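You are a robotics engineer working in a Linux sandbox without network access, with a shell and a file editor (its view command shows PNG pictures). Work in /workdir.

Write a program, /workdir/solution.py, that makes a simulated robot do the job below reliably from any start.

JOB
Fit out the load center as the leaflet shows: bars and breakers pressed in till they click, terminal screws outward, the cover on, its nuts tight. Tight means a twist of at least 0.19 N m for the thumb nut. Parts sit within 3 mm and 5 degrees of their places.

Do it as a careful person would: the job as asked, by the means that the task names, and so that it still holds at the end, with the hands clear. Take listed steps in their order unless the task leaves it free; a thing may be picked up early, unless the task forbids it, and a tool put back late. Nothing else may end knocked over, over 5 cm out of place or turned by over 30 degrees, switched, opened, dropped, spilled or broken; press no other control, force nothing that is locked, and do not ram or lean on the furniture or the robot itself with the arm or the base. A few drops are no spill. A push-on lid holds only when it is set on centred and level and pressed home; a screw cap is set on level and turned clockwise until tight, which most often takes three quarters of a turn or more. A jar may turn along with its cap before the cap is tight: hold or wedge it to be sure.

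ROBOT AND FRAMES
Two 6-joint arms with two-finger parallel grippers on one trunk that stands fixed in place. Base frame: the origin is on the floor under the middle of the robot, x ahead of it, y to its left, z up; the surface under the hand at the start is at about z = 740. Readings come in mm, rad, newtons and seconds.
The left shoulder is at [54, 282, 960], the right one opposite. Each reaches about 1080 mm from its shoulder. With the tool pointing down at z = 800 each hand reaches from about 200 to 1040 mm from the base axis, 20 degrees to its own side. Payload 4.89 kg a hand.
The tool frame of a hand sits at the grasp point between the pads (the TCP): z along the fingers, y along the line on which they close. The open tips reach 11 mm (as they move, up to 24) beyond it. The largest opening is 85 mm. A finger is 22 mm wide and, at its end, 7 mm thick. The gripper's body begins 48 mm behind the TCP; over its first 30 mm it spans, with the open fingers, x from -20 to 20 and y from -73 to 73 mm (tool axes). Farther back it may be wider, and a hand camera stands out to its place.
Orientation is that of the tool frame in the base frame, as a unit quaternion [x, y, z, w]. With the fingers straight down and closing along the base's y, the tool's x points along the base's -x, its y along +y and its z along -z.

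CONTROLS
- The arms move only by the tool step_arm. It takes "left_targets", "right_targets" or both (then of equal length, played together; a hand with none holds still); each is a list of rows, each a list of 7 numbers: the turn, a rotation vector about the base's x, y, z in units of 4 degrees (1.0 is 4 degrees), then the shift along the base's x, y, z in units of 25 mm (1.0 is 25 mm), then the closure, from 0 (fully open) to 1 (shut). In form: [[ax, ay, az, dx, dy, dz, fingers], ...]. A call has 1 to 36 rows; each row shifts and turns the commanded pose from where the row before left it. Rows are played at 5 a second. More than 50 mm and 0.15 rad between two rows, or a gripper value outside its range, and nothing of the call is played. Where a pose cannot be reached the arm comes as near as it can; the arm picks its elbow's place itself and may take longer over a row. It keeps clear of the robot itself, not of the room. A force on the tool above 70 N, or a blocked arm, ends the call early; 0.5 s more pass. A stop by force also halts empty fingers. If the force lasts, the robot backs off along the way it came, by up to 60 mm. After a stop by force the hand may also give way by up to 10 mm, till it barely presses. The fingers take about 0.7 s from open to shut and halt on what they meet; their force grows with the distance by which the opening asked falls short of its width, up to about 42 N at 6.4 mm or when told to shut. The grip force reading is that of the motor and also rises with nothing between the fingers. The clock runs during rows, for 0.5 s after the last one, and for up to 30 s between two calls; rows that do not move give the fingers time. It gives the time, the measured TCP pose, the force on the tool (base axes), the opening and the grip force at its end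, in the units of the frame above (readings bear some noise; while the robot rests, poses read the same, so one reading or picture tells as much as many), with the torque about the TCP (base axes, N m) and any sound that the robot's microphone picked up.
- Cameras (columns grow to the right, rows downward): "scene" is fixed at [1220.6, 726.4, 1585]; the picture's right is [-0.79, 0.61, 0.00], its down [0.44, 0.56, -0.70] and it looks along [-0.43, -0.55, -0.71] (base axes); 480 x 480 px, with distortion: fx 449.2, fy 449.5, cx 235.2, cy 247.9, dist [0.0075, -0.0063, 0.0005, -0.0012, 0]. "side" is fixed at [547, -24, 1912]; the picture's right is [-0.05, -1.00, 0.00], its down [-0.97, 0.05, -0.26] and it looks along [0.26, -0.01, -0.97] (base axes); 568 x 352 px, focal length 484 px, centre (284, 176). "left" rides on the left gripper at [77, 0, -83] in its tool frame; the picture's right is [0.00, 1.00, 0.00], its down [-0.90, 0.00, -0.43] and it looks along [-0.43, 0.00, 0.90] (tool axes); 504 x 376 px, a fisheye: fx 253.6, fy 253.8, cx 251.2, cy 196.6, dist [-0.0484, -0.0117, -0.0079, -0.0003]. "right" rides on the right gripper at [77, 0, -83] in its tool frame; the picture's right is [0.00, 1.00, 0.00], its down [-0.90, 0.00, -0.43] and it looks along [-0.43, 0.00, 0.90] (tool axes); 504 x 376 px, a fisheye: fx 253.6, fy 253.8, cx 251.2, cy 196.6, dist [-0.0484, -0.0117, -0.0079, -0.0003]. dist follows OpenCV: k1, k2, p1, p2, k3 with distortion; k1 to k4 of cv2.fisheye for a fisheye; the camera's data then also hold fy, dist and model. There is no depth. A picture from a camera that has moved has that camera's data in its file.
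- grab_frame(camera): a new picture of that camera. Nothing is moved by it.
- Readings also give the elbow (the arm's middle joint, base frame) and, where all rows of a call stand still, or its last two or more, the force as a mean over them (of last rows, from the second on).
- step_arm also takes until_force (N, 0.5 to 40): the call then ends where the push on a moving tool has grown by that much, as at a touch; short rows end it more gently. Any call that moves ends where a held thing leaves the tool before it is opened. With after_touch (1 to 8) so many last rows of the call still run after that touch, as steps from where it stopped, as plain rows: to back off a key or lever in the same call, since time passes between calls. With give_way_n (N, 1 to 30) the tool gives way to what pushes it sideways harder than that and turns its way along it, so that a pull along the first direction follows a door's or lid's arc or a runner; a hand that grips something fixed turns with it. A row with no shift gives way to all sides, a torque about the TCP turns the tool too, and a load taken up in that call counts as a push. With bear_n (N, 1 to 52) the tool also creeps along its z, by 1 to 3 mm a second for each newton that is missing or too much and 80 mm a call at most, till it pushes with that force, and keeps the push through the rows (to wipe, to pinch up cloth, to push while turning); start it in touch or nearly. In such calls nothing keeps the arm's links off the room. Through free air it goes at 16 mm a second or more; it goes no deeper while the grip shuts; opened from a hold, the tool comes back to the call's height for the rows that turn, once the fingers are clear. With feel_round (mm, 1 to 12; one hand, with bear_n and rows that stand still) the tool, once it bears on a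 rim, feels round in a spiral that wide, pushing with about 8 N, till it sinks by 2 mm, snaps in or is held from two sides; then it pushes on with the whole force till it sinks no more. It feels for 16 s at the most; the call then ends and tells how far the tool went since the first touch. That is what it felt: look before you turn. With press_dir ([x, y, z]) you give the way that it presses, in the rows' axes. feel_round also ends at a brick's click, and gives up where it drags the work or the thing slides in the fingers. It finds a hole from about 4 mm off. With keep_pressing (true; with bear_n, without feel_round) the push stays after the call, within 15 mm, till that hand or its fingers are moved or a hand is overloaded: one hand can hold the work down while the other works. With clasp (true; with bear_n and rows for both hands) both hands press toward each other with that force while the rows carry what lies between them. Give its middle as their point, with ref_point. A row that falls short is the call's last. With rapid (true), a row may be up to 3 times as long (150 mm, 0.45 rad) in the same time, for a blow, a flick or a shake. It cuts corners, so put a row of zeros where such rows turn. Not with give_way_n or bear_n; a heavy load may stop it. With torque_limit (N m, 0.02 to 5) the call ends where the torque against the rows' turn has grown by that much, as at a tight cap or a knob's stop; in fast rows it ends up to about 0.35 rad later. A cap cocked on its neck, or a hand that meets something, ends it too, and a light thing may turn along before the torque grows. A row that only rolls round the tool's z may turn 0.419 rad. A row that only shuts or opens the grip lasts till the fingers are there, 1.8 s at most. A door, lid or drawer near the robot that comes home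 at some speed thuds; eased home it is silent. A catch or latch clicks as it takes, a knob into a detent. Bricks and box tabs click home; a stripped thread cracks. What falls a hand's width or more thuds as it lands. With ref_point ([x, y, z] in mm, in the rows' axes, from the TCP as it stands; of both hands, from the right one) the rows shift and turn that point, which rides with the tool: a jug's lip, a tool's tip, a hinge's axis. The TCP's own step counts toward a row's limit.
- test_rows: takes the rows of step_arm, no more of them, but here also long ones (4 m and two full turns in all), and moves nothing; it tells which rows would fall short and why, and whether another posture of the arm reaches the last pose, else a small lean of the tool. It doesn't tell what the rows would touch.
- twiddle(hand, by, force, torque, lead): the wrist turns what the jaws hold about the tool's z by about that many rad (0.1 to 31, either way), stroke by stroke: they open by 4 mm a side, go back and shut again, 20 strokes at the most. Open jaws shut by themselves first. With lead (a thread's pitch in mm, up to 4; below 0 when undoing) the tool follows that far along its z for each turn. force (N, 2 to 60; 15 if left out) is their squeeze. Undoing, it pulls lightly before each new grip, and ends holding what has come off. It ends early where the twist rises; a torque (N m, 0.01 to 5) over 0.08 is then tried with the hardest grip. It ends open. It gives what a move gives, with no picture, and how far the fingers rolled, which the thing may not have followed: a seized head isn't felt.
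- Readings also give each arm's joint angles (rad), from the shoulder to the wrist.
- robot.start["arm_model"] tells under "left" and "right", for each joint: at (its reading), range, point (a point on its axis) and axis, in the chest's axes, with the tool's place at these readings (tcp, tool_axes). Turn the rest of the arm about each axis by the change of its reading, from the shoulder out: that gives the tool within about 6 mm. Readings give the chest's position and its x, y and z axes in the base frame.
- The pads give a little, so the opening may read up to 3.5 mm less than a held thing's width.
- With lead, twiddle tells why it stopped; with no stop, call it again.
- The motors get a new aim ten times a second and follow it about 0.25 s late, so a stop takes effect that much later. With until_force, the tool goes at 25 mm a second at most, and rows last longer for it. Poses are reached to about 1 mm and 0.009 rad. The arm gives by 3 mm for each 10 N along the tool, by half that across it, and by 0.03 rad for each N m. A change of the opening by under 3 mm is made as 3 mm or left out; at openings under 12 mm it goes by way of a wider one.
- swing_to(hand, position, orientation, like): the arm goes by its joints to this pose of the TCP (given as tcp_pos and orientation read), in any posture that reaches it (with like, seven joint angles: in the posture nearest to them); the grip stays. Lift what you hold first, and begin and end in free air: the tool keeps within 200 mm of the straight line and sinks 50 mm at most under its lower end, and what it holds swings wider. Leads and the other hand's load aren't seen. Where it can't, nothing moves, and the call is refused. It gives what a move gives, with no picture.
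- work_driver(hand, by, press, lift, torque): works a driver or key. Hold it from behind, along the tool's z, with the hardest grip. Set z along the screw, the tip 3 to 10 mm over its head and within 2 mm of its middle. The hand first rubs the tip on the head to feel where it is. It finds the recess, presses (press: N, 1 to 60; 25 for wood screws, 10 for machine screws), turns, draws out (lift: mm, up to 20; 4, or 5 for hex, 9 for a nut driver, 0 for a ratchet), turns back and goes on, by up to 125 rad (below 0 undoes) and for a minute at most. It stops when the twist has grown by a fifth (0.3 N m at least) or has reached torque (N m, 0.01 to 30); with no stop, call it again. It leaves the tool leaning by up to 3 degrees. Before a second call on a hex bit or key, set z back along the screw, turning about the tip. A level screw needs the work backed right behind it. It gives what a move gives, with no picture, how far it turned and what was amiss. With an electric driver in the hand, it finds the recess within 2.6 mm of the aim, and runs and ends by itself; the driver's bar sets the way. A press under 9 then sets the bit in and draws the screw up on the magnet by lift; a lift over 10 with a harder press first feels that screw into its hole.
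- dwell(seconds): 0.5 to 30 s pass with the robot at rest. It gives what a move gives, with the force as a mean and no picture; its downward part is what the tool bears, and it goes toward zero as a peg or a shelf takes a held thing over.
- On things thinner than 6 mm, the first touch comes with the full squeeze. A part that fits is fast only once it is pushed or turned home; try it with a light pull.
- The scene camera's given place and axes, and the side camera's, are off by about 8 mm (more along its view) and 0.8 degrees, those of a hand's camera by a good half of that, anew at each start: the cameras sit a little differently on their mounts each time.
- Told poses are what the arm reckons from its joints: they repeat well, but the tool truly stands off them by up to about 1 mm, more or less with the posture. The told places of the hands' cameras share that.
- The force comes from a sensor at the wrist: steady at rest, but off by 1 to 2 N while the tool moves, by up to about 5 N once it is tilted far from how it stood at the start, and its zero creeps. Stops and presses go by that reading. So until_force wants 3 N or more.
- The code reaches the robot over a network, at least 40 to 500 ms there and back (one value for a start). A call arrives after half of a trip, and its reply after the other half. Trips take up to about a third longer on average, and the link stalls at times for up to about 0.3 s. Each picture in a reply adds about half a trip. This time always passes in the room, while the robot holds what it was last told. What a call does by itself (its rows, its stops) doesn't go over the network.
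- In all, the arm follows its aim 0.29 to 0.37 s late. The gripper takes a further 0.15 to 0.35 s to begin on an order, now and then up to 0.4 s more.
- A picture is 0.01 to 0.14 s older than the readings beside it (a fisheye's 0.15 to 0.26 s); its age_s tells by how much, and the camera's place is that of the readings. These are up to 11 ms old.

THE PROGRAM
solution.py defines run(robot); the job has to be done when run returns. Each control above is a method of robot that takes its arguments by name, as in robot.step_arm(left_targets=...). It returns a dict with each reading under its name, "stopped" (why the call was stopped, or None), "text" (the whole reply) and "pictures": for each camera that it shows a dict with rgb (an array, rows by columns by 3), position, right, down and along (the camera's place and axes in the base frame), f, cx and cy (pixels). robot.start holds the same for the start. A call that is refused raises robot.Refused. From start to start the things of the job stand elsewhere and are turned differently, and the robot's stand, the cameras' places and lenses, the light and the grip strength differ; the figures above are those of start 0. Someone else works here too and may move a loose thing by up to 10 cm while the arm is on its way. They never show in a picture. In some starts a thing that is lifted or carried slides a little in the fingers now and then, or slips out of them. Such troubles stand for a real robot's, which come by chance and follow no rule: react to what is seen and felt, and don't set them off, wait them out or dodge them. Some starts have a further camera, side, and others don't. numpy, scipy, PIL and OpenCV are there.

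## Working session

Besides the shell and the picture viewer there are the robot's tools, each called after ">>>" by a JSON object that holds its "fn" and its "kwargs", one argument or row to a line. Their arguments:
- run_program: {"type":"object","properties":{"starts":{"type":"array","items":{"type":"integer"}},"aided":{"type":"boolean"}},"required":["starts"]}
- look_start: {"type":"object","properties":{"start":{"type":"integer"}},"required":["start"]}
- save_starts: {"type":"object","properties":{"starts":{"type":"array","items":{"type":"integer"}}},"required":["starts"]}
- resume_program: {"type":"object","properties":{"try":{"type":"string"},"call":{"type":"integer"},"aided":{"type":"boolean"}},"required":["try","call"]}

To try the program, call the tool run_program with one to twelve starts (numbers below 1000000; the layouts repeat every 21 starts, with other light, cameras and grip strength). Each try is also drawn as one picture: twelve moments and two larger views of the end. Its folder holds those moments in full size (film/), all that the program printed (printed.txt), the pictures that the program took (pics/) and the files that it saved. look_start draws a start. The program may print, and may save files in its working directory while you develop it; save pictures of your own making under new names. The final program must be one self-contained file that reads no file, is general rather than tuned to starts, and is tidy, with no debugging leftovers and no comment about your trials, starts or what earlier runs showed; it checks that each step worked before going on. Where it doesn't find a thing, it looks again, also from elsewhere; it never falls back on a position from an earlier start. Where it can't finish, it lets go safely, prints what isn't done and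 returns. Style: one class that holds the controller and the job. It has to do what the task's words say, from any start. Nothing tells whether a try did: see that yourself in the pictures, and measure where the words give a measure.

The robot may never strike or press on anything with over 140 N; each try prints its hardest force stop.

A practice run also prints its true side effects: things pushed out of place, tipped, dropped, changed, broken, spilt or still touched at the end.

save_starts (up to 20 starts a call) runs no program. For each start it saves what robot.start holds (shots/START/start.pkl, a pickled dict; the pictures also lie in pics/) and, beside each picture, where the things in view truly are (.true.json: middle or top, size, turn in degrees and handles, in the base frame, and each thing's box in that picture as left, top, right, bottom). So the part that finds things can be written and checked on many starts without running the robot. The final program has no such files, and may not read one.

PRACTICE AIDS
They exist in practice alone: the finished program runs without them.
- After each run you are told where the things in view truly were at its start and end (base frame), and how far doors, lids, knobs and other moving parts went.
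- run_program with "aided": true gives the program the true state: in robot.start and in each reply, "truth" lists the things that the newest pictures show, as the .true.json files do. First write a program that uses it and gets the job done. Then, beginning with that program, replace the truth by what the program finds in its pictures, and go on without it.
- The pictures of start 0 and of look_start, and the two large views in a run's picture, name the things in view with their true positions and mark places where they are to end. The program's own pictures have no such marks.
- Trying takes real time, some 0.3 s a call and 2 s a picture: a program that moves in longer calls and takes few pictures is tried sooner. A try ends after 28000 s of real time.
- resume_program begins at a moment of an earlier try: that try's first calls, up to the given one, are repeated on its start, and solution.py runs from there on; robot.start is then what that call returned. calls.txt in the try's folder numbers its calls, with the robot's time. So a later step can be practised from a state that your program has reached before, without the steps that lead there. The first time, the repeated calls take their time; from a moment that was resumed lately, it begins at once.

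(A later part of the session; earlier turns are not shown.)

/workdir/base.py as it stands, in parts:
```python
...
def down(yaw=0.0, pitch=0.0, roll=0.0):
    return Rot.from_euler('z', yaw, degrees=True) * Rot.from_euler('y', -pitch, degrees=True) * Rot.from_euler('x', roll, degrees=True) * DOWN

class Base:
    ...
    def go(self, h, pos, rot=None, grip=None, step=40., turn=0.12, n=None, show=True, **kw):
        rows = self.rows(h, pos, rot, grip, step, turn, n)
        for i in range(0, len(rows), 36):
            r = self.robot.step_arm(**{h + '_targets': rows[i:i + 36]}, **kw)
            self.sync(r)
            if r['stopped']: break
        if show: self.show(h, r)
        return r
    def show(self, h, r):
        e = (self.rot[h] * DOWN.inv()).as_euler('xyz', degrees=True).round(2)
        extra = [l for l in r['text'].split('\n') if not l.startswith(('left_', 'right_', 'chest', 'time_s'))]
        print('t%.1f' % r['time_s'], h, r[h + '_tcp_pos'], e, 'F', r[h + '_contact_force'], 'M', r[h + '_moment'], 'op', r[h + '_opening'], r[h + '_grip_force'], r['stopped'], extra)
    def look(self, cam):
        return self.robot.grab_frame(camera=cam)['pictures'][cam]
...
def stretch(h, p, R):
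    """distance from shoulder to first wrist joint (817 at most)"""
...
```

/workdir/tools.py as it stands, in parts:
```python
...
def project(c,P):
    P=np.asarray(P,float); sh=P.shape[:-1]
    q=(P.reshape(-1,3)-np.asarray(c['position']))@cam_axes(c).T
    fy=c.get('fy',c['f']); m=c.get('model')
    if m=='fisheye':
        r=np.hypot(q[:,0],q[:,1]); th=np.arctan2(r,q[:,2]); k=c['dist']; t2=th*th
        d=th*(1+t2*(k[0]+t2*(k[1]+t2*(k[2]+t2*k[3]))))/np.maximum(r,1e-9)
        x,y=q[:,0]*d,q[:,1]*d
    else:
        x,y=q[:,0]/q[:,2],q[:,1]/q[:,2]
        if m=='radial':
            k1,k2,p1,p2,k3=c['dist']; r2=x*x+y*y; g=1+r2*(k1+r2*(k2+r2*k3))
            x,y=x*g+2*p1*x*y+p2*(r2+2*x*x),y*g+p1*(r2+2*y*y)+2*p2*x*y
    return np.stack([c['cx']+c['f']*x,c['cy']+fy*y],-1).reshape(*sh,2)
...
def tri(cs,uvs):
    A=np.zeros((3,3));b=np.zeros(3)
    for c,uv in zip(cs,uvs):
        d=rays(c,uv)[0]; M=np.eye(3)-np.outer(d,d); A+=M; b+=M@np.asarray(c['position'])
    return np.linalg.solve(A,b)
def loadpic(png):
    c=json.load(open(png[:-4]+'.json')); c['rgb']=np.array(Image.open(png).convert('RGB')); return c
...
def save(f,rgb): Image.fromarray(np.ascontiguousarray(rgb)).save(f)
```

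View /workdir/tmp/m1.png

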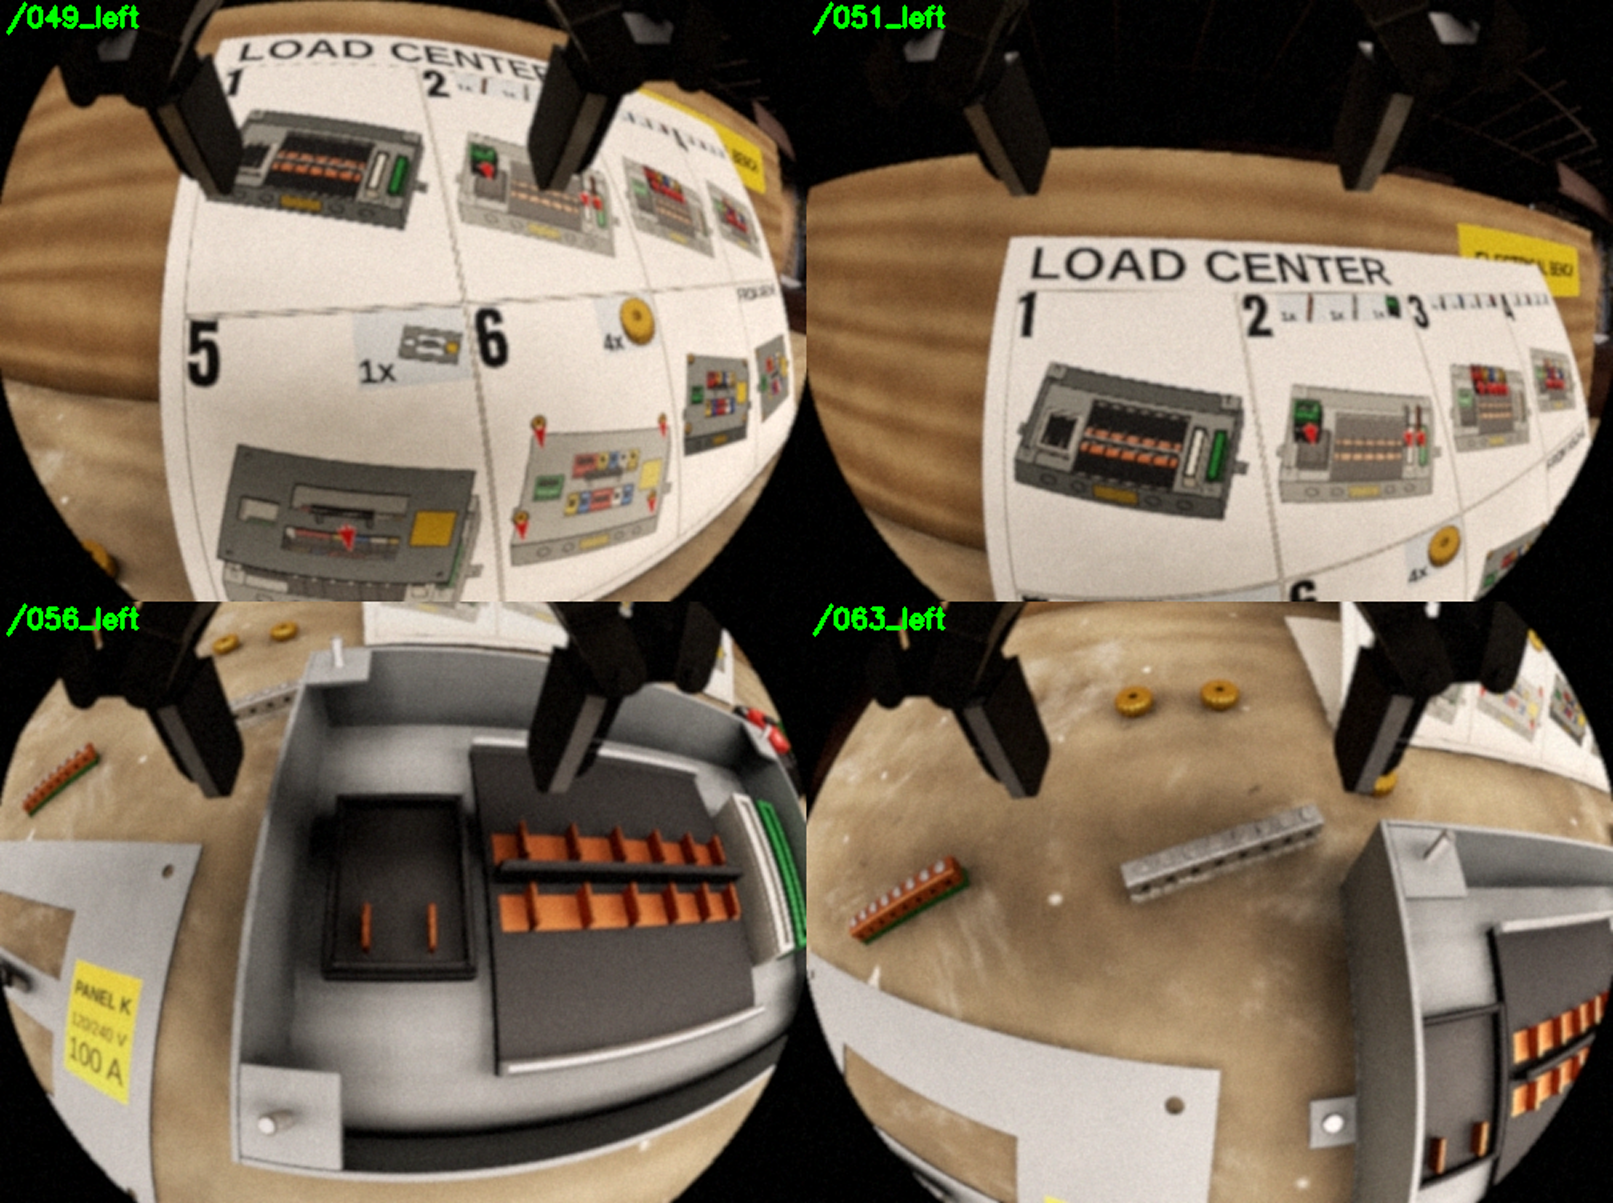

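View /workdir/tmp/m2.png

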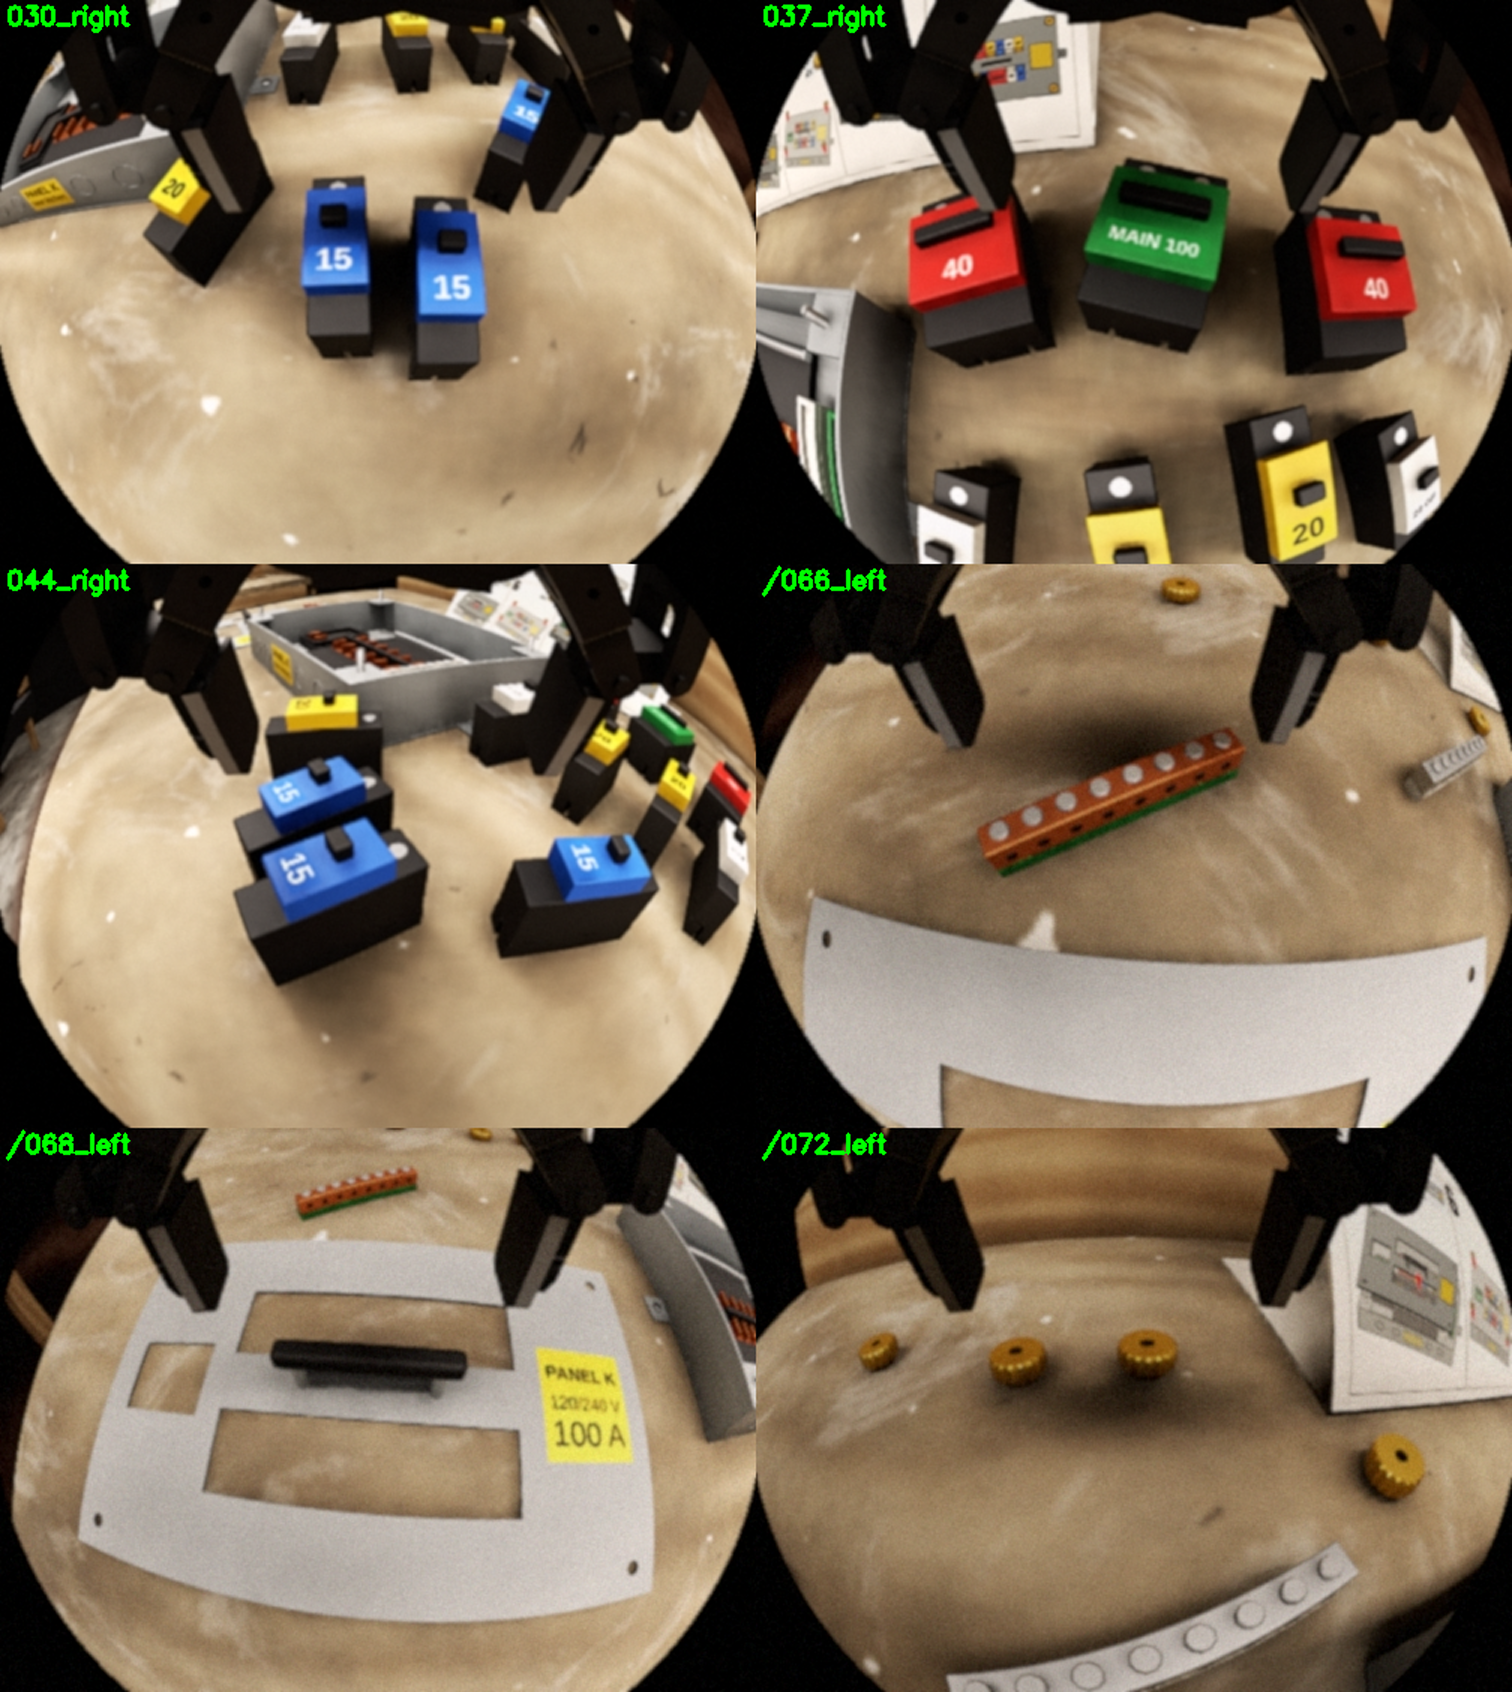

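```bash
cd /workdir
python3 -c "
from tools import *
np.set_printoptions(precision=1,suppress=True)
d='runs/003_start0/pics/'
C={n:loadpic(glob.glob(d+'%03d_*.png'%n)[0]) for n in (14,17,19,56,63,30,44,37)}
off={14:(856.8,639.2,1.7),17:(0,1278.4,1.7),19:(856.8,1278.4,1.7),56:(0,601.6,1.6),63:(806.4,601.6,1.6),30:(0,0,1.5),44:(0,564,1.5)}
def px(n,p): o=off[n]; return [503.5-(p[0]-o[0]+.5)/o[2],375.5-(p[1]-o[1]+.5)/o[2]]
def T(name,d): print(name,tri([C[n] for n in d],[px(n,p) for n,p in d.items()]))
T('strip nr',{14:(1250,985),17:(592,1626),19:(1219,1697)})
T('strip nl',{14:(990,977),17:(279,1624),19:(941,1670)})
T('strip fr',{14:(1253,897),17:(583,1541),19:(1224,1586)})
for a,b in zip([(1285,826),(1329,826),(1338,1037),(1287,1037)],[(1263,1497),(1313,1497),(1322,1773),(1258,1775)]): T('white',{14:a,19:b})
for a,b in zip([(1354,828),(1395,828),(1421,1035),(1371,1035)],[(1349,1500),(1396,1500),(1423,1770),(1362,1770)]): T('green',{14:a,19:b})
T('stud nr',{14:(1469,1132),17:(797,1719),19:(1467,1908)})
T('stud fr',{14:(1394,717),19:(1399,1359)})
T('stud nl',{14:(858,1035),17:(70,1722)})
T('post nr',{14:(1408,1094),17:(754,1713),19:(1399,1861)})
T('rail nr',{14:(1255,1107),17:(617,1738),19:(1225,1841)})
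T('rail nl',{14:(964,1072),17:(256,1738),19:(925,1768)})
T('rail fr',{14:(1264,808),17:(570,1454),19:(1240,1468)})
T('rim nr',{14:(1495,1170),17:(800,1752)})
T('stab near r top near',{14:(1226,976),17:(575,1616),19:(1186,1686)})
T('stab near r top far',{14:(1226,945),17:(571,1584),19:(1187,1641)})
T('divider r',{14:(1256,932),17:(598,1571),19:(1228,1632)})
T('stud fl',{56:(336,638),63:(1447,835)})
T('sock fl',{56:(337,795),63:(1415,1022)})
T('sock fr',{56:(463,795),63:(1500,1005)})
T('face nl',{30:(419,320),44:(262,852)})
T('face nr',{30:(486,320),44:(287,906)})
T('face fr',{30:(476,212),44:(396,866)})
T('body nr',{30:(480,363),44:(262,935)})
T('body nl',{30:(418,363),44:(235,883)})
T('body nr bottom',{30:(467,378),44:(279,983)})
T('toggle',{30:(452,239),44:(339,840)})
"

```

```text
strip nr [790.3 -82.2 752.9]
strip nl [788.5  74.8 757.4]
strip fr [836.8 -82.7 758.8]
white [871.5 -99.2 775.2]
white [ 862.9 -120.5  786.1]
white [ 759.6 -121.   777.2]
white [ 759.  -100.   780.6]
green [ 863.8 -134.4  783.7]
green [ 860.9 -153.8  788.5]
green [ 758.2 -155.1  781.8]
green [ 760.  -134.7  777.7]
stud nr [ 716.3 -156.4  820.4]
stud fr [ 870.8 -143.8  850.3]
stud nl [720.7 162.4 808.9]
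post nr [ 729.8 -141.8  801.7]
rail nr [731.2 -86.4 759.6]
rail nl [730.   79.  762.9]
rail fr [899.4 -86.5 761. ]
rim nr [ 699.3 -172.3  808.8]
stab near r top near [792.8 -70.6 760.2]
stab near r top far [809.8 -70.1 761.2]
divider r [814.8 -85.7 763.8]
stud fl [918.3 158.3 827.9]
sock fl [860.7 156.  774.7]
sock fr [863.   97.  769.3]
face nl [ 605.7 -293.1  795.2]
face nr [ 605.7 -319.8  792.8]
face fr [ 651.7 -321.8  793.1]
body nr [ 592.  -319.   780.8]
body nl [ 591.  -293.2  784.9]
body nr bottom [ 590.2 -322.   744.4]
toggle [ 634.6 -307.5  801.5]
```

```bash
cd /workdir && cat > vis.py <<'EOF'
import numpy as np, cv2
from scipy.spatial.transform import Rotation as Rot

TABLE = np.array([190., 165, 125])

def frame(xyz=(0, 0, 0), rot=None):
    T = np.eye(4); T[:3, 3] = xyz
    if rot is not None: T[:3, :3] = rot.as_matrix() if isinstance(rot, Rot) else rot
    return T
def flat(x, y, z, yaw=0.): return frame((x, y, z), Rot.from_euler('z', yaw, degrees=True))
def nudge(v): return frame(v[:3], Rot.from_rotvec(np.radians(v[3:6])))
def inv(T): return np.linalg.inv(T)
def move(T, P): return np.asarray(P, float) @ T[:3, :3].T + T[:3, 3]
def yaw_of(T): return np.degrees(np.arctan2(T[1, 0], T[0, 0]))

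class View:
    def __init__(self, pic):
        u, _, vt = np.linalg.svd(np.array([pic['right'], pic['down'], pic['along']], float).T)
        self.told = frame(pic['position'], u @ vt)
        self.pose = self.told
        self.f = np.array([pic['f'], pic['fy']]); self.c = np.array([pic['cx'], pic['cy']]); self.k = np.array(pic['dist'], float)
        self.rgb = pic['rgb'].astype(np.float32)
        self.free = None
    def bend(self, th):
        t2 = th * th; k = self.k
        return 1 + t2 * (k[0] + t2 * (k[1] + t2 * (k[2] + t2 * k[3])))
    def pixel(self, q):
        r = np.hypot(q[..., 0], q[..., 1]); th = np.minimum(np.arctan2(r, q[..., 2]), 1.3)
        return self.c + self.f * q[..., :2] * (th * self.bend(th) / np.maximum(r, 1e-9))[..., None]
    def ray(self, uv):
        p = (uv - self.c) / self.f; d = np.linalg.norm(p, axis=-1); th = d
        for _ in range(8): th = np.minimum(d / self.bend(th), 1.3)
        return np.concatenate([p * (np.sin(th) / np.maximum(d, 1e-9))[..., None], np.cos(th)[..., None]], -1)
    def at(self, uv, img=None):
        uv = uv.astype(np.float32)
        return cv2.remap(self.rgb if img is None else img, uv[..., 0], uv[..., 1], cv2.INTER_LINEAR)

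def cast(blocks, o, d):
    """nearest hit of rays on blocks (rows: lo, hi, colour): distance, block, axis of the face"""
    d = np.where(np.abs(d) < 1e-9, 1e-9, d)[:, None, :]
    a, b = (blocks[:, :3] - o) / d, (blocks[:, 3:6] - o) / d
    near = np.minimum(a, b); t = near.max(-1)
    t = np.where((t <= np.maximum(a, b).min(-1)) & (t > 0), t, np.inf)
    k = t.argmin(1); i = np.arange(len(k))
    return t[i, k], k, near[i, k].argmax(-1)

def colours(blocks, o, d, back=TABLE):
    t, k, ax = cast(blocks, o, d)
    c = blocks[k, 6:9] * np.where(ax == 2, 1, 0.62)[:, None]
    return np.where(np.isfinite(t)[:, None], c, back)

def edge_samples(blocks, gap):
    """(block, weights from lo to hi, axis)"""
    K, W, A = [], [], []
    for k, b in enumerate(blocks):
        if b[9] == 0: continue
        for a in range(3):
            L = b[3 + a] - b[a]
            if L < 5: continue
            n = max(1, int((L - 3) / gap)); t = (1.5 + (np.arange(n) + .5) / n * (L - 3)) / L
            for i in (0, 1):
                for j in (0, 1):
                    w = np.zeros((n, 3)); w[:, a] = t; w[:, (a + 1) % 3] = i; w[:, (a + 2) % 3] = j
                    K += [k] * n; A += [a] * n; W.append(w)
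    return np.array(K), np.vstack(W), np.array(A)

def points(blocks, K, W): return blocks[K, :3] * (1 - W) + blocks[K, 3:6] * W

def find_edges(view, blocks, M, reach, gap=4., mincon=45, back=TABLE):
    """M: model -> camera"""
    K, W, A = edge_samples(blocks, gap)
    P = points(blocks, K, W); q = move(M, P); uv = view.pixel(q)
    o = inv(M)[:3, 3]; h, w = view.rgb.shape[:2]
    ok = (np.linalg.norm(uv - view.c, axis=1) < 235) & (uv > 5).all(1) & (uv[:, 0] < w - 6) & (uv[:, 1] < h - 6) & (q[:, 2] > 10)
    if view.free is not None:
        ij = np.clip(np.round(uv).astype(int), 0, [w - 1, h - 1]); ok &= view.free[ij[:, 1], ij[:, 0]]
    K, W, A, P, uv = K[ok], W[ok], A[ok], P[ok], uv[ok]
    if len(K) == 0: return None
    L = np.linalg.norm(P - o, axis=1)
    ok = cast(blocks, o, (P - o) / L[:, None])[0] > L - 0.3
    K, W, A, P, uv, L = K[ok], W[ok], A[ok], P[ok], uv[ok], L[ok]
    if len(K) == 0: return None
    t = view.pixel(move(M, P + np.eye(3)[A])) - uv; tl = np.linalg.norm(t, axis=1); t /= tl[:, None] + 1e-9
    n = t[:, ::-1] * [1, -1]
    c = [colours(blocks, o, view.ray(uv + s * n) @ M[:3, :3], back) for s in (-2.2, -.15, .15, 2.2)]
    e = c[2] - c[1]; con = np.linalg.norm(e, axis=1)
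    ok = (con > mincon) & (np.linalg.norm(c[0] - c[1], axis=1) + np.linalg.norm(c[2] - c[3], axis=1) < .3 * con) & (tl * L > 0.35 * view.f[0])
    K, W, P, uv, t, n, e, con = K[ok], W[ok], P[ok], uv[ok], t[ok], n[ok], e[ok], con[ok]
    if len(K) == 0: return None
    s = np.arange(-reach - 1.5, reach + 1.6, .5)
    prof = sum(view.at(uv[:, None] + s[None, :, None] * n[:, None] + a * t[:, None]) for a in (-1, 0, 1)) / 3
    g = np.einsum('nsc,nc->ns', prof, e / con[:, None]); g = (g[:, 4:] - g[:, :-4]) / 2; s = s[2:-2]
    peak = (g[:, 1:-1] >= g[:, :-2]) & (g[:, 1:-1] > g[:, 2:])
    j = np.where(peak, g[:, 1:-1] * np.exp(-.5 * (s[1:-1] / reach) ** 2), -1e9).argmax(1) + 1; i = np.arange(len(j))
    a, b, c = g[i, j - 1], g[i, j], g[i, j + 1]
    off = s[j] + .25 * np.clip((a - c) / np.minimum(a - 2 * b + c, -1e-6), -1, 1)
    wt = np.clip((b - 4) / 20, 0, 1) * peak[i, j - 1]
    return dict(K=K, W=W, P=P, n=n, uv=uv + off[:, None] * n, w=wt, off=off, g=b, con=con)

def draw(view, blocks, M, E=None, s=3):
    im = cv2.resize(view.rgb.astype(np.uint8), None, fx=s, fy=s, interpolation=cv2.INTER_CUBIC)
    K, W, A = edge_samples(blocks, 1.5); P = points(blocks, K, W); o = inv(M)[:3, 3]; L = np.linalg.norm(P - o, axis=1)
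    ok = cast(blocks, o, (P - o) / L[:, None])[0] > L - 0.3
    for p in (view.pixel(move(M, P[ok])) + .5) * s - .5:
        if 0 <= p[0] < im.shape[1] - 1 and 0 <= p[1] < im.shape[0] - 1: im[int(round(p[1])), int(round(p[0]))] = (0, 255, 255)
    if E is not None:
        for p, w in zip((E['uv'] + .5) * s - .5, E['w']):
            if w > 0: cv2.circle(im, (int(round(p[0])), int(round(p[1]))), 1, (255, 0, 255), -1)
    return im[::-1, ::-1]

def solve(fun, x, prior, scale, steps=4):
    """robust Gauss-Newton; fun gives residuals and weights; prior is the spread of x round zero"""
    x = np.array(x, float); Pm = np.diag(1 / np.asarray(prior, float) ** 2)
    for _ in range(steps):
        r, w = fun(x)
        J = np.stack([(fun(x + 1e-3 * e)[0] - r) / 1e-3 for e in np.eye(len(x))], 1)
        w = w / (1 + (r / scale) ** 2) ** 2
        H = J.T @ (J * w[:, None]) + Pm
        x -= np.linalg.solve(H, J.T @ (r * w) + Pm @ x)
    return x, H
EOF
cat > models.py <<'EOF'
import numpy as np
def blk(x0,x1,y0,y1,z0,z1,c,use=1): return [min(x0,x1),min(y0,y1),z0,max(x0,x1),max(y0,y1),z1,*c,use]
GREY=(190,190,192); DARK=(80,76,78); BLACK=(35,33,33); COPPER=(230,130,70); WHITE=(240,235,228); GREEN=(25,120,45); STEEL=(215,215,215)
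BOX0=dict(bx=115,by=170,bz=66,wall=2,fz=3,px=86,py=82,pz=14,sx0=3,sx1=24,sy=78,sz=15.5,rx0=81,rx1=85,rz=21,ry=81,dz=24,dx=2.5,dy=81,
  wy=-106,gy=-141,hx=53,hw=10.5,hz=39,hc=0,post=29,my=130,mc=5,mx=43,mw=31,mz=30,mf=24,pitch=26.,stx0=6,stx1=22,stz=24,stw=1,mst=-22,py0=0)
def box(p):
    g=type('G',(),p); B=[blk(-g.bx+g.wall,g.bx-g.wall,-g.by+g.wall,g.by-g.wall,0,g.fz,(170,170,172),0)]
    y=g.py0
    for s in (1,-1):
        B+=[blk(s*g.bx,s*(g.bx-g.wall),-g.by,g.by,0,g.bz,GREY),blk(-g.bx,g.bx,s*g.by,s*(g.by-g.wall),0,g.bz,GREY)]
        B+=[blk(s*g.sx0,s*g.sx1,y-g.sy,y+g.sy,g.pz,g.sz,COPPER),blk(s*g.rx0,s*g.rx1,y-g.ry,y+g.ry,g.pz,g.rz,STEEL)]
        for t in (1,-1): B.append(blk(s*g.bx,s*(g.bx-g.post),t*g.by,t*(g.by-g.post),g.bz-8,g.bz,GREY))
        for k in range(6): B.append(blk(s*g.stx0,s*g.stx1,y+(k-2.5)*g.pitch-g.stw,y+(k-2.5)*g.pitch+g.stw,g.sz,g.stz,COPPER))
        B.append(blk(g.mc+g.mst-8,g.mc+g.mst+8,g.my+s*g.pitch/2-g.stw,g.my+s*g.pitch/2+g.stw,g.mf,g.mf+g.stz-g.pz,COPPER))
    B+=[blk(-g.px,g.px,y-g.py,y+g.py,g.fz,g.pz,DARK),blk(-g.dx,g.dx,y-g.dy,y+g.dy,g.pz,g.dz,BLACK)]
    B+=[blk(g.hc-g.hx,g.hc+g.hx,g.wy-g.hw,g.wy+g.hw,g.fz,g.hz,WHITE),blk(g.hc-g.hx,g.hc+g.hx,g.gy-g.hw,g.gy+g.hw,g.fz,g.hz,GREEN)]
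    B+=[blk(g.mc-g.mx,g.mc+g.mx,g.my-g.mw,g.my+g.mw,g.fz,g.mf,(55,52,54))]
    for s in (1,-1):
        B+=[blk(g.mc+s*g.mx,g.mc+s*(g.mx-4),g.my-g.mw,g.my+g.mw,g.mf,g.mz,BLACK),blk(g.mc-g.mx,g.mc+g.mx,g.my+s*g.mw,g.my+s*(g.mw-4),g.mf,g.mz,BLACK)]
    return np.array(B,float)
EOF
cat > fitbox.py <<'EOF'
from tools import *
from vis import *
import models
np.set_printoptions(precision=2,suppress=True,linewidth=160)
d='runs/003_start0/pics/'
def fmask(v):
    m=np.ones((376,504),np.uint8)
    cv2.fillPoly(m,[np.array([(0,300),(70,290),(128,228),(168,228),(168,300),(150,355),(360,355),(322,300),(322,228),(372,228),(430,290),(504,300),(504,376),(0,376)])],0)
    return m>0
ns=[14,17,19,21,24,26,41,56,59,61,63]
fs=[glob.glob(d+'%03d_*.png'%n)[0] for n in ns]
V=[View(loadpic(f)) for f in fs]; H=[0 if 'right' in f else 1 for f in fs]
for v in V: v.free=fmask(v)
p=dict(models.BOX0); T0=flat(815,-4,740,0)
x=np.zeros(16)
def Ms(x): 
    T=T0@nudge([x[0],x[1],x[2],0,0,x[3]]); D=[nudge(x[4:10]),nudge(x[10:16])]
    return [inv(v.told@D[h])@T for v,h in zip(V,H)]
pr=[30,30,0.01,5]+[4,4,4,.5,.5,.5]*2
free=[]
for it,reach in enumerate([10,8,6,5,4,4,3,3,3,2,2,2]):
    if it==3:
        free=[k for k in p if k not in ('wall','fz','stw','dx','sx0')]; x=np.r_[x,np.zeros(len(free))]; pr=pr+[3]*len(free)
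    def B(x): return models.box({k:v+(x[16+free.index(k)] if k in free else 0) for k,v in p.items()})
    b=B(x); Es=[find_edges(v,b,M,reach) for v,M in zip(V,Ms(x))]
    def fun(x):
        b=B(x)
        return np.concatenate([((v.pixel(move(M,points(b,E['K'],E['W'])))-E['uv'])*E['n']).sum(1) for v,M,E in zip(V,Ms(x),Es)]),np.concatenate([E['w'] for E in Es])
    x,Hs=solve(fun,x,pr,reach/2,3)
    r,w=fun(x); print(it,len(r),np.median(np.abs(r[w>.3])).round(3),x[:16])
sd=np.sqrt(np.diag(np.linalg.inv(Hs)))
print(', '.join('%s=%.2f(%.2f)'%(k,p[k]+x[16+i],sd[16+i]) for i,k in enumerate(free)))
b=B(x)
save('tmp/m1.png',np.vstack([draw(V[i],b,Ms(x)[i],Es[i]) [150:1000] for i in (2,7)]))
EOF
python3 fitbox.py; python3 - <<'EOF'
import re,glob,json,numpy as np
from scipy.spatial.transform import Rotation as Rot
import pickle
for i in range(6):
    s=pickle.load(open('/workdir/shots/%d/start.pkl'%i,'rb'))
    for h in ('left','right'):
        R=Rot.from_quat(s[h+'_orientation']); p=s['pictures'][h]
        print(i,h,R.inv().apply(p['position']-s[h+'_tcp_pos']).round(1),R.inv().apply(p['along']).round(4),R.inv().apply(p['right']).round(4),p['f'],p['cx'],p['cy'],p['dist'], np.array(s['arm_model'][h]['tcp'])+s['chest position']-s[h+'_tcp_pos'])
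EOF
```

```text
0 7210 1.734 [-3.08 -3.62 -0.    0.   -3.39 -0.19 -0.11  0.7  -0.13  0.03 -9.73 -4.66 -5.37 -0.16  1.04  0.76]
1 7215 1.413 [ -3.2   -3.8    0.    -0.06  -3.23  -0.3   -0.     0.73  -0.22  -0.03 -11.97  -5.78  -5.14  -0.35   1.19   1.61]
2 7273 1.218 [ -3.1   -3.58   0.    -0.08  -2.86  -0.83   0.16   0.59  -0.26  -0.09 -12.68  -5.92  -4.68  -0.38   1.23   1.95]
3 7279 0.742 [ -2.81  -3.62   0.    -0.13  -3.56  -2.02   1.85   0.46  -0.07   0.04 -12.99  -7.06  -0.97  -0.13   0.91   1.7 ]
4 8043 0.62 [ -3.26  -3.61   0.    -0.11  -3.66  -2.4    2.71   0.47  -0.04   0.07 -12.14  -9.57   2.24  -0.06   0.36   1.15]
5 8042 0.458 [ -3.43  -3.69   0.    -0.08  -3.91  -2.71   2.51   0.35   0.01   0.11 -11.31 -11.88   4.84  -0.05  -0.26   0.5 ]
6 7950 0.404 [ -3.63  -3.67   0.    -0.08  -4.02  -3.32   2.88   0.24   0.03   0.12 -11.5  -12.88   5.76  -0.19  -0.32   0.39]
7 7942 0.389 [ -3.66  -3.61   0.    -0.07  -4.07  -3.41   2.91   0.22   0.06   0.11 -11.56 -12.96   5.83  -0.19  -0.31   0.39]
8 7973 0.395 [ -3.68  -3.64   0.    -0.07  -4.06  -3.45   2.95   0.22   0.04   0.11 -11.57 -13.02   5.9   -0.2   -0.32   0.38]
9 7996 0.358 [ -3.72  -3.7    0.    -0.06  -4.27  -3.63   2.93   0.18   0.09   0.12 -11.66 -13.06   5.82  -0.19  -0.31   0.37]
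10 7950 0.363 [ -3.7   -3.71   0.    -0.06  -4.31  -3.64   2.99   0.19   0.1    0.13 -11.65 -13.13   5.92  -0.21  -0.31   0.37]
11 7996 0.356 [ -3.71  -3.7    0.    -0.06  -4.33  -3.64   2.94   0.18   0.11   0.13 -11.67 -13.09   5.83  -0.2   -0.3    0.37]
bx=115.06(0.05), by=170.45(0.07), bz=60.47(0.23), px=86.03(0.09), py=83.01(0.06), pz=12.89(0.23), sx1=24.42(0.03), sy=78.80(0.08), sz=13.07(0.23), rx0=80.56(0.07), rx1=85.08(0.08), rz=19.04(0.24), ry=83.27(0.48), dz=27.72(0.26), dy=80.12(0.30), wy=-106.58(0.09), gy=-142.63(0.13), hx=55.10(0.15), hw=10.90(0.06), hz=33.95(0.24), hc=0.13(0.16), post=32.96(0.07), my=128.50(0.17), mc=-0.03(0.11), mx=43.59(0.10), mw=37.21(0.18), mz=19.34(0.35), mf=12.48(0.34), pitch=26.35(0.03), stx0=7.12(0.23), stx1=24.77(0.19), stz=24.47(0.27), mst=-23.17(0.34), py0=-0.23(0.06)
0 left [ 76.7  -0.4 -81.9] [-4.307e-01 -4.000e-04  9.025e-01] [5.e-04 1.e+00 7.e-04] 253.6 251.2 196.6 [-0.0484 -0.0117 -0.0079 -0.0003] [-0.3  0.1  0. ]
0 right [ 77.1   1.  -82.6] [-4.300e-01  1.000e-04  9.029e-01] [1.3e-03 1.0e+00 5.0e-04] 253.6 251.2 196.6 [-0.0484 -0.0117 -0.0079 -0.0003] [-0.1  0.1  0.1]
1 left [ 77.7   0.2 -81.7] [-4.316e-01  3.000e-04  9.021e-01] [0.0027 1.     0.001 ] 253.6 251.2 196.6 [-0.0484 -0.0117 -0.0079 -0.0003] [-0.1  0.1  0.1]
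1 right [ 75.7  -0.9 -82.5] [-4.308e-01  1.000e-04  9.024e-01] [8.e-04 1.e+00 4.e-04] 253.6 251.2 196.6 [-0.0484 -0.0117 -0.0079 -0.0003] [0.1 0.1 0.2]
2 left [ 77.1   0.3 -82.1] [-4.286e-01  1.000e-04  9.035e-01] [0.0021 1.     0.001 ] 253.6 251.2 196.6 [-0.0484 -0.0117 -0.0079 -0.0003] [-0.1  0.1 -0.3]
2 right [ 76.5  -1.1 -82.8] [-4.285e-01 -1.000e-04  9.036e-01] [7.e-04 1.e+00 5.e-04] 253.6 251.2 196.6 [-0.0484 -0.0117 -0.0079 -0.0003] [ 0.2  0.  -0.1]
3 left [ 78.1   0.1 -81.9] [-4.297e-01  7.000e-04  9.030e-01] [-0.001   1.     -0.0014] 253.6 251.2 196.6 [-0.0484 -0.0117 -0.0079 -0.0003] [ 1.13686838e-13 -1.00000000e-01  3.00000000e-01]
3 right [ 76.7  -0.9 -82.5] [-0.4305  0.0014  0.9026] [ 1.0e-04  1.0e+00 -1.5e-03] 253.6 251.2 196.6 [-0.0484 -0.0117 -0.0079 -0.0003] [1.13686838e-13 1.00000000e-01 2.00000000e-01]
4 left [ 76.1   0.  -81.5] [-4.311e-01 -5.000e-04  9.023e-01] [-1.6e-03  1.0e+00 -2.0e-04] 253.6 251.2 196.6 [-0.0484 -0.0117 -0.0079 -0.0003] [ 0.   0.  -0.1]
4 right [ 78.1   0.8 -82.5] [-4.305e-01 -1.000e-04  9.026e-01] [-1.3e-03  1.0e+00 -5.0e-04] 253.6 251.2 196.6 [-0.0484 -0.0117 -0.0079 -0.0003] [0.  0.2 0.1]
5 left [ 76.9   0.8 -82. ] [-4.306e-01 -5.000e-04  9.025e-01] [-1.3e-03  1.0e+00 -1.0e-04] 253.6 251.2 196.6 [-0.0484 -0.0117 -0.0079 -0.0003] [0.1 0.2 0.2]
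5 right [ 77.3  -0.8 -82.2] [-4.309e-01 -1.000e-04  9.024e-01] [-1.6e-03  1.0e+00 -6.0e-04] 253.6 251.2 196.6 [-0.0484 -0.0117 -0.0079 -0.0003] [ 0.1 -0.1  0. ]
```

View /workdir/tmp/m1.png

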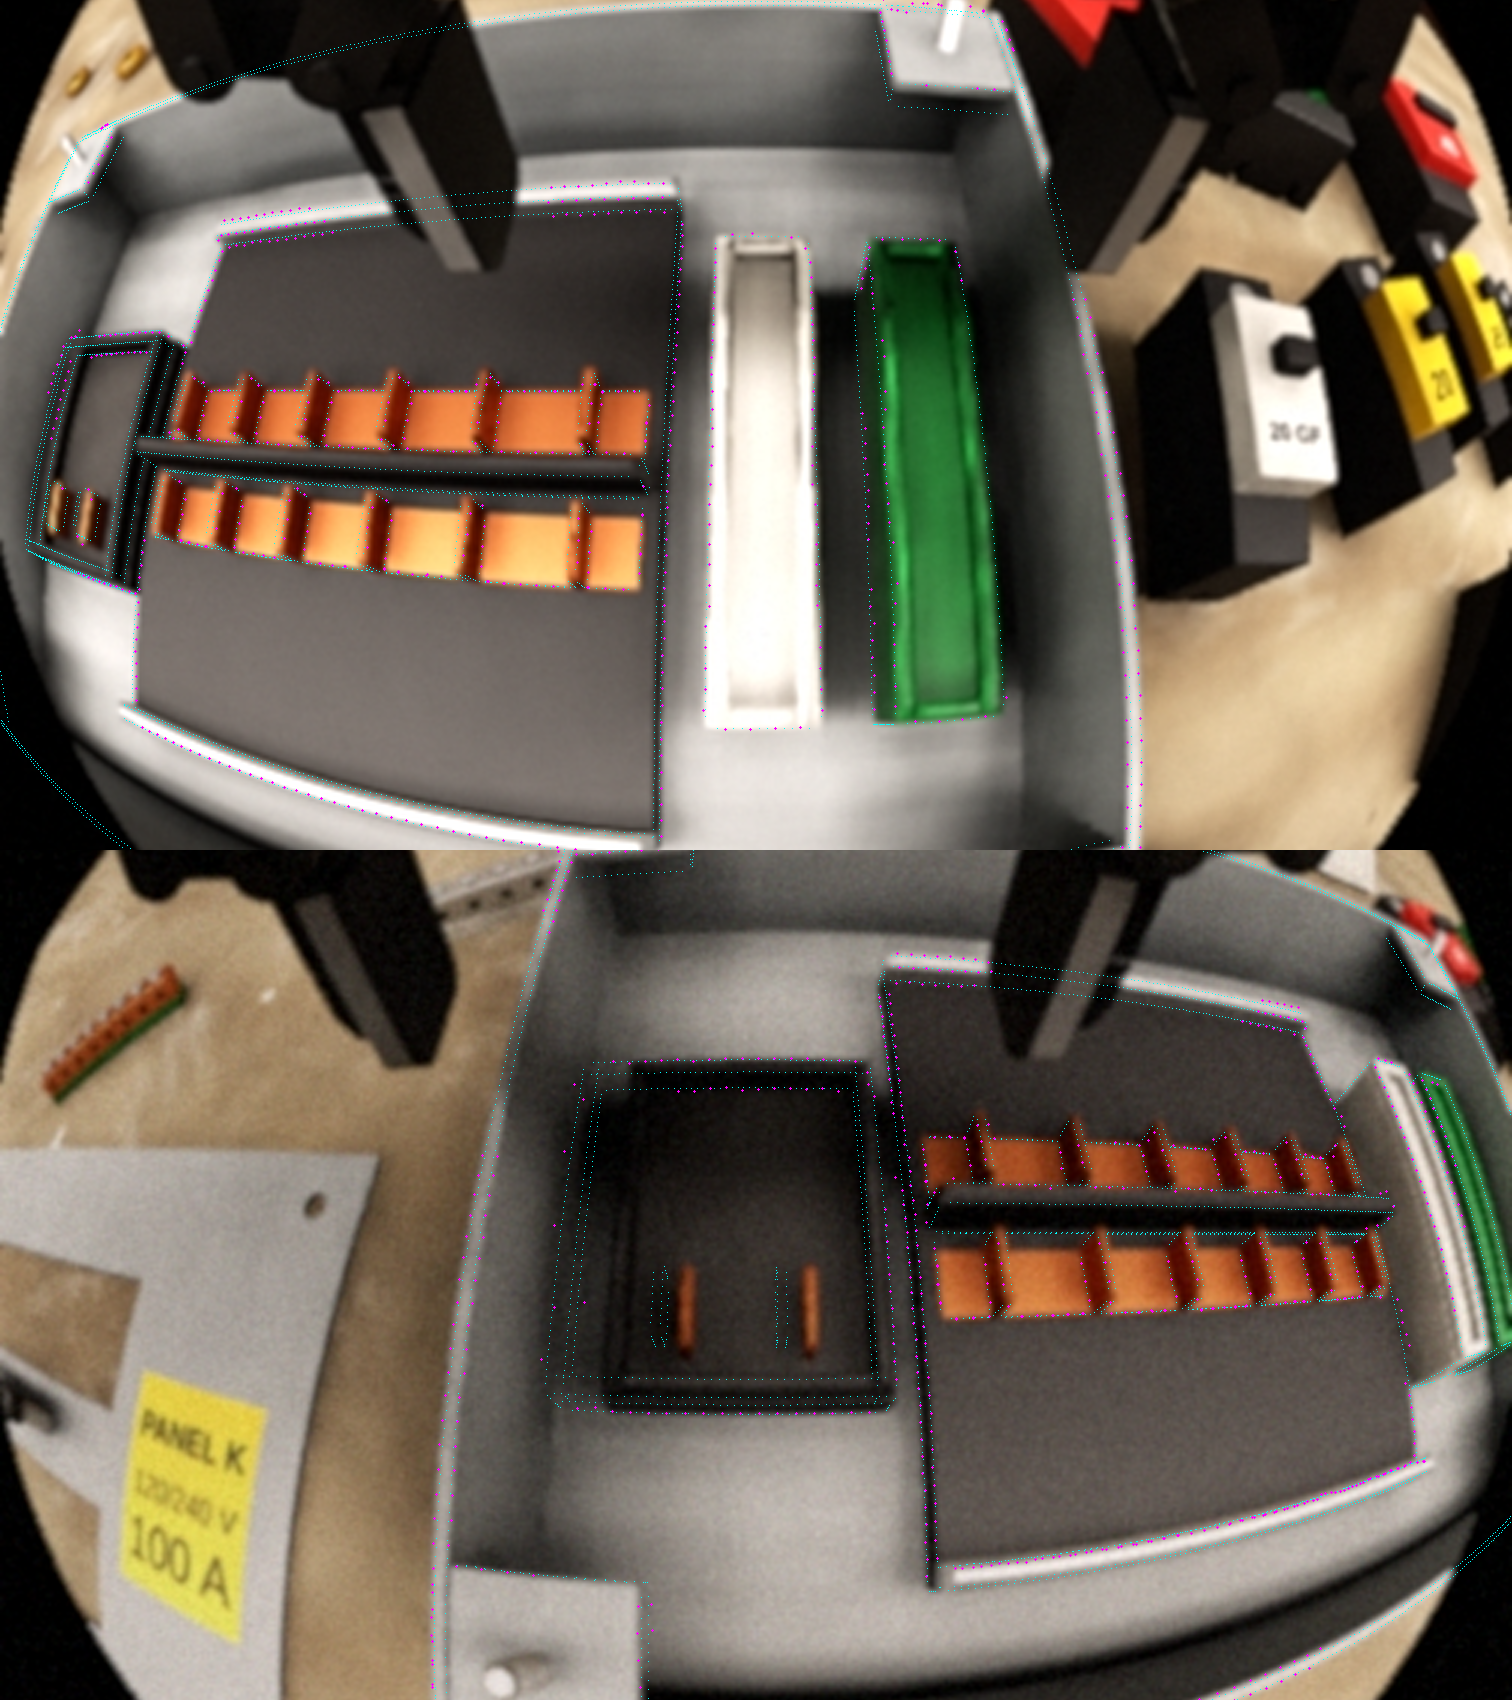

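```bash
cd /workdir && python3 - <<'EOF'
s=open('base.py').read()
s=s.replace("""extra = [l for l in r['text'].split('\\n') if not l.startswith(('left_', 'right_', 'chest', 'time_s'))]""","""extra = [l for l in r['text'].split('\\n') if not l.startswith(('left_', 'right_', 'chest', 'time_s', 'left joints', 'right joints'))]""")
open('base.py','w').write(s)
EOF
cat > ex1.py <<'EOF'
def run(robot):
    b = Base(robot)
    def shot(h, p, yaw, pitch, roll=0, tag=''):
        R = Rot.from_euler('y', -pitch, degrees=True) * Rot.from_euler('x', roll, degrees=True) * down(yaw)
        if stretch(h, p, R) > 814: print('skip', h, p, yaw, pitch); return
        b.go(h, p, R, show=False); b.look(h); print('shot', tag, h, p, yaw, pitch, roll, b.last[h + '_tcp_pos'], b.last[h + '_orientation'])
    b.go('left', [500, 450, 1050], show=False)
    for h, s in (('right', -1), ('left', 1)):
        b.go(h, [650, s * 250, 980], down(), show=False)
        for p, yaw, pitch, roll in [([800, s * 30, 960], 0, 0, 0), ([830, s * 60, 880], 0, 0, 0), ([850, s * 130, 865], 0, 0, 0), ([800, s * 130, 880], 45, 0, 0), ([810, s * 60, 880], 90, 0, 0), ([740, s * 60, 870], 90, 0, 0),
                ([760, s * 100, 900], 135, 0, 0), ([790, 0, 900], 45, 0, 0), ([800, -s * 60, 900], 0, 15, 0), ([800, 0, 880], -45, 0, 0), ([810, s * 60, 880], -90, 0, 0), ([870, s * 110, 870], -90, 0, 0), ([760, s * 100, 900], -135, 0, 0),
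                ([810, s * 40, 900], -90, 0, -s * 20), ([820, s * 100, 870], 0, 25, 0)]:
            shot(h, p, yaw, pitch, roll, 'box')
        b.go(h, [650, s * 250, 980], down(), show=False)
        if h == 'right':
            for p, yaw in [([640, -280, 860], 0), ([640, -280, 860], 90), ([680, -200, 860], 45), ([640, -280, 860], -90), ([730, -360, 850], -60), ([830, -260, 860], -90), ([930, -310, 850], -90), ([940, -310, 850], 0), ([930, -310, 850], 90), ([840, -390, 850], 90), ([840, -330, 850], 150)]:
                shot(h, p, yaw, 0, 0, 'brk')
        else:
            for p, yaw in [([750, 410, 900], 0), ([750, 410, 900], 90), ([720, 350, 820], 90), ([750, 410, 830], 0), ([750, 450, 830], -90), ([920, 419, 800], -70), ([920, 419, 800], 20), ([920, 419, 800], 110), ([930, 260, 850], 90), ([940, 260, 850], 0)]:
                shot(h, p, yaw, 0, 0, 'cov')
        b.go(h, [650, s * 250, 980], down(), show=False)
        b.go(h, [560, s * 50, 880], down(), show=False)
        for i in range(4): b.go(h, [560, s * 50, 800], down())
        b.go(h, b.pos[h], b.rot[h]); b.go(h, b.pos[h], b.rot[h])
        for i in range(3): b.go(h, b.pos[h] + [0.3, 0, 0], b.rot[h])
        b.look(h)
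        for g in (0.5, 1.0):
            b.go(h, [560, s * 50, 780], down(), grip=g, n=5); b.look(h)
            b.go(h, [560, s * 50, 750], down(), step=2, until_force=3)
            b.go(h, [560, s * 50, 790], down())
        b.go(h, [500, s * 450, 1000], down(), grip=0, show=False)
EOF
cat base.py ex1.py > solution.py
```

```text
(no output)
```

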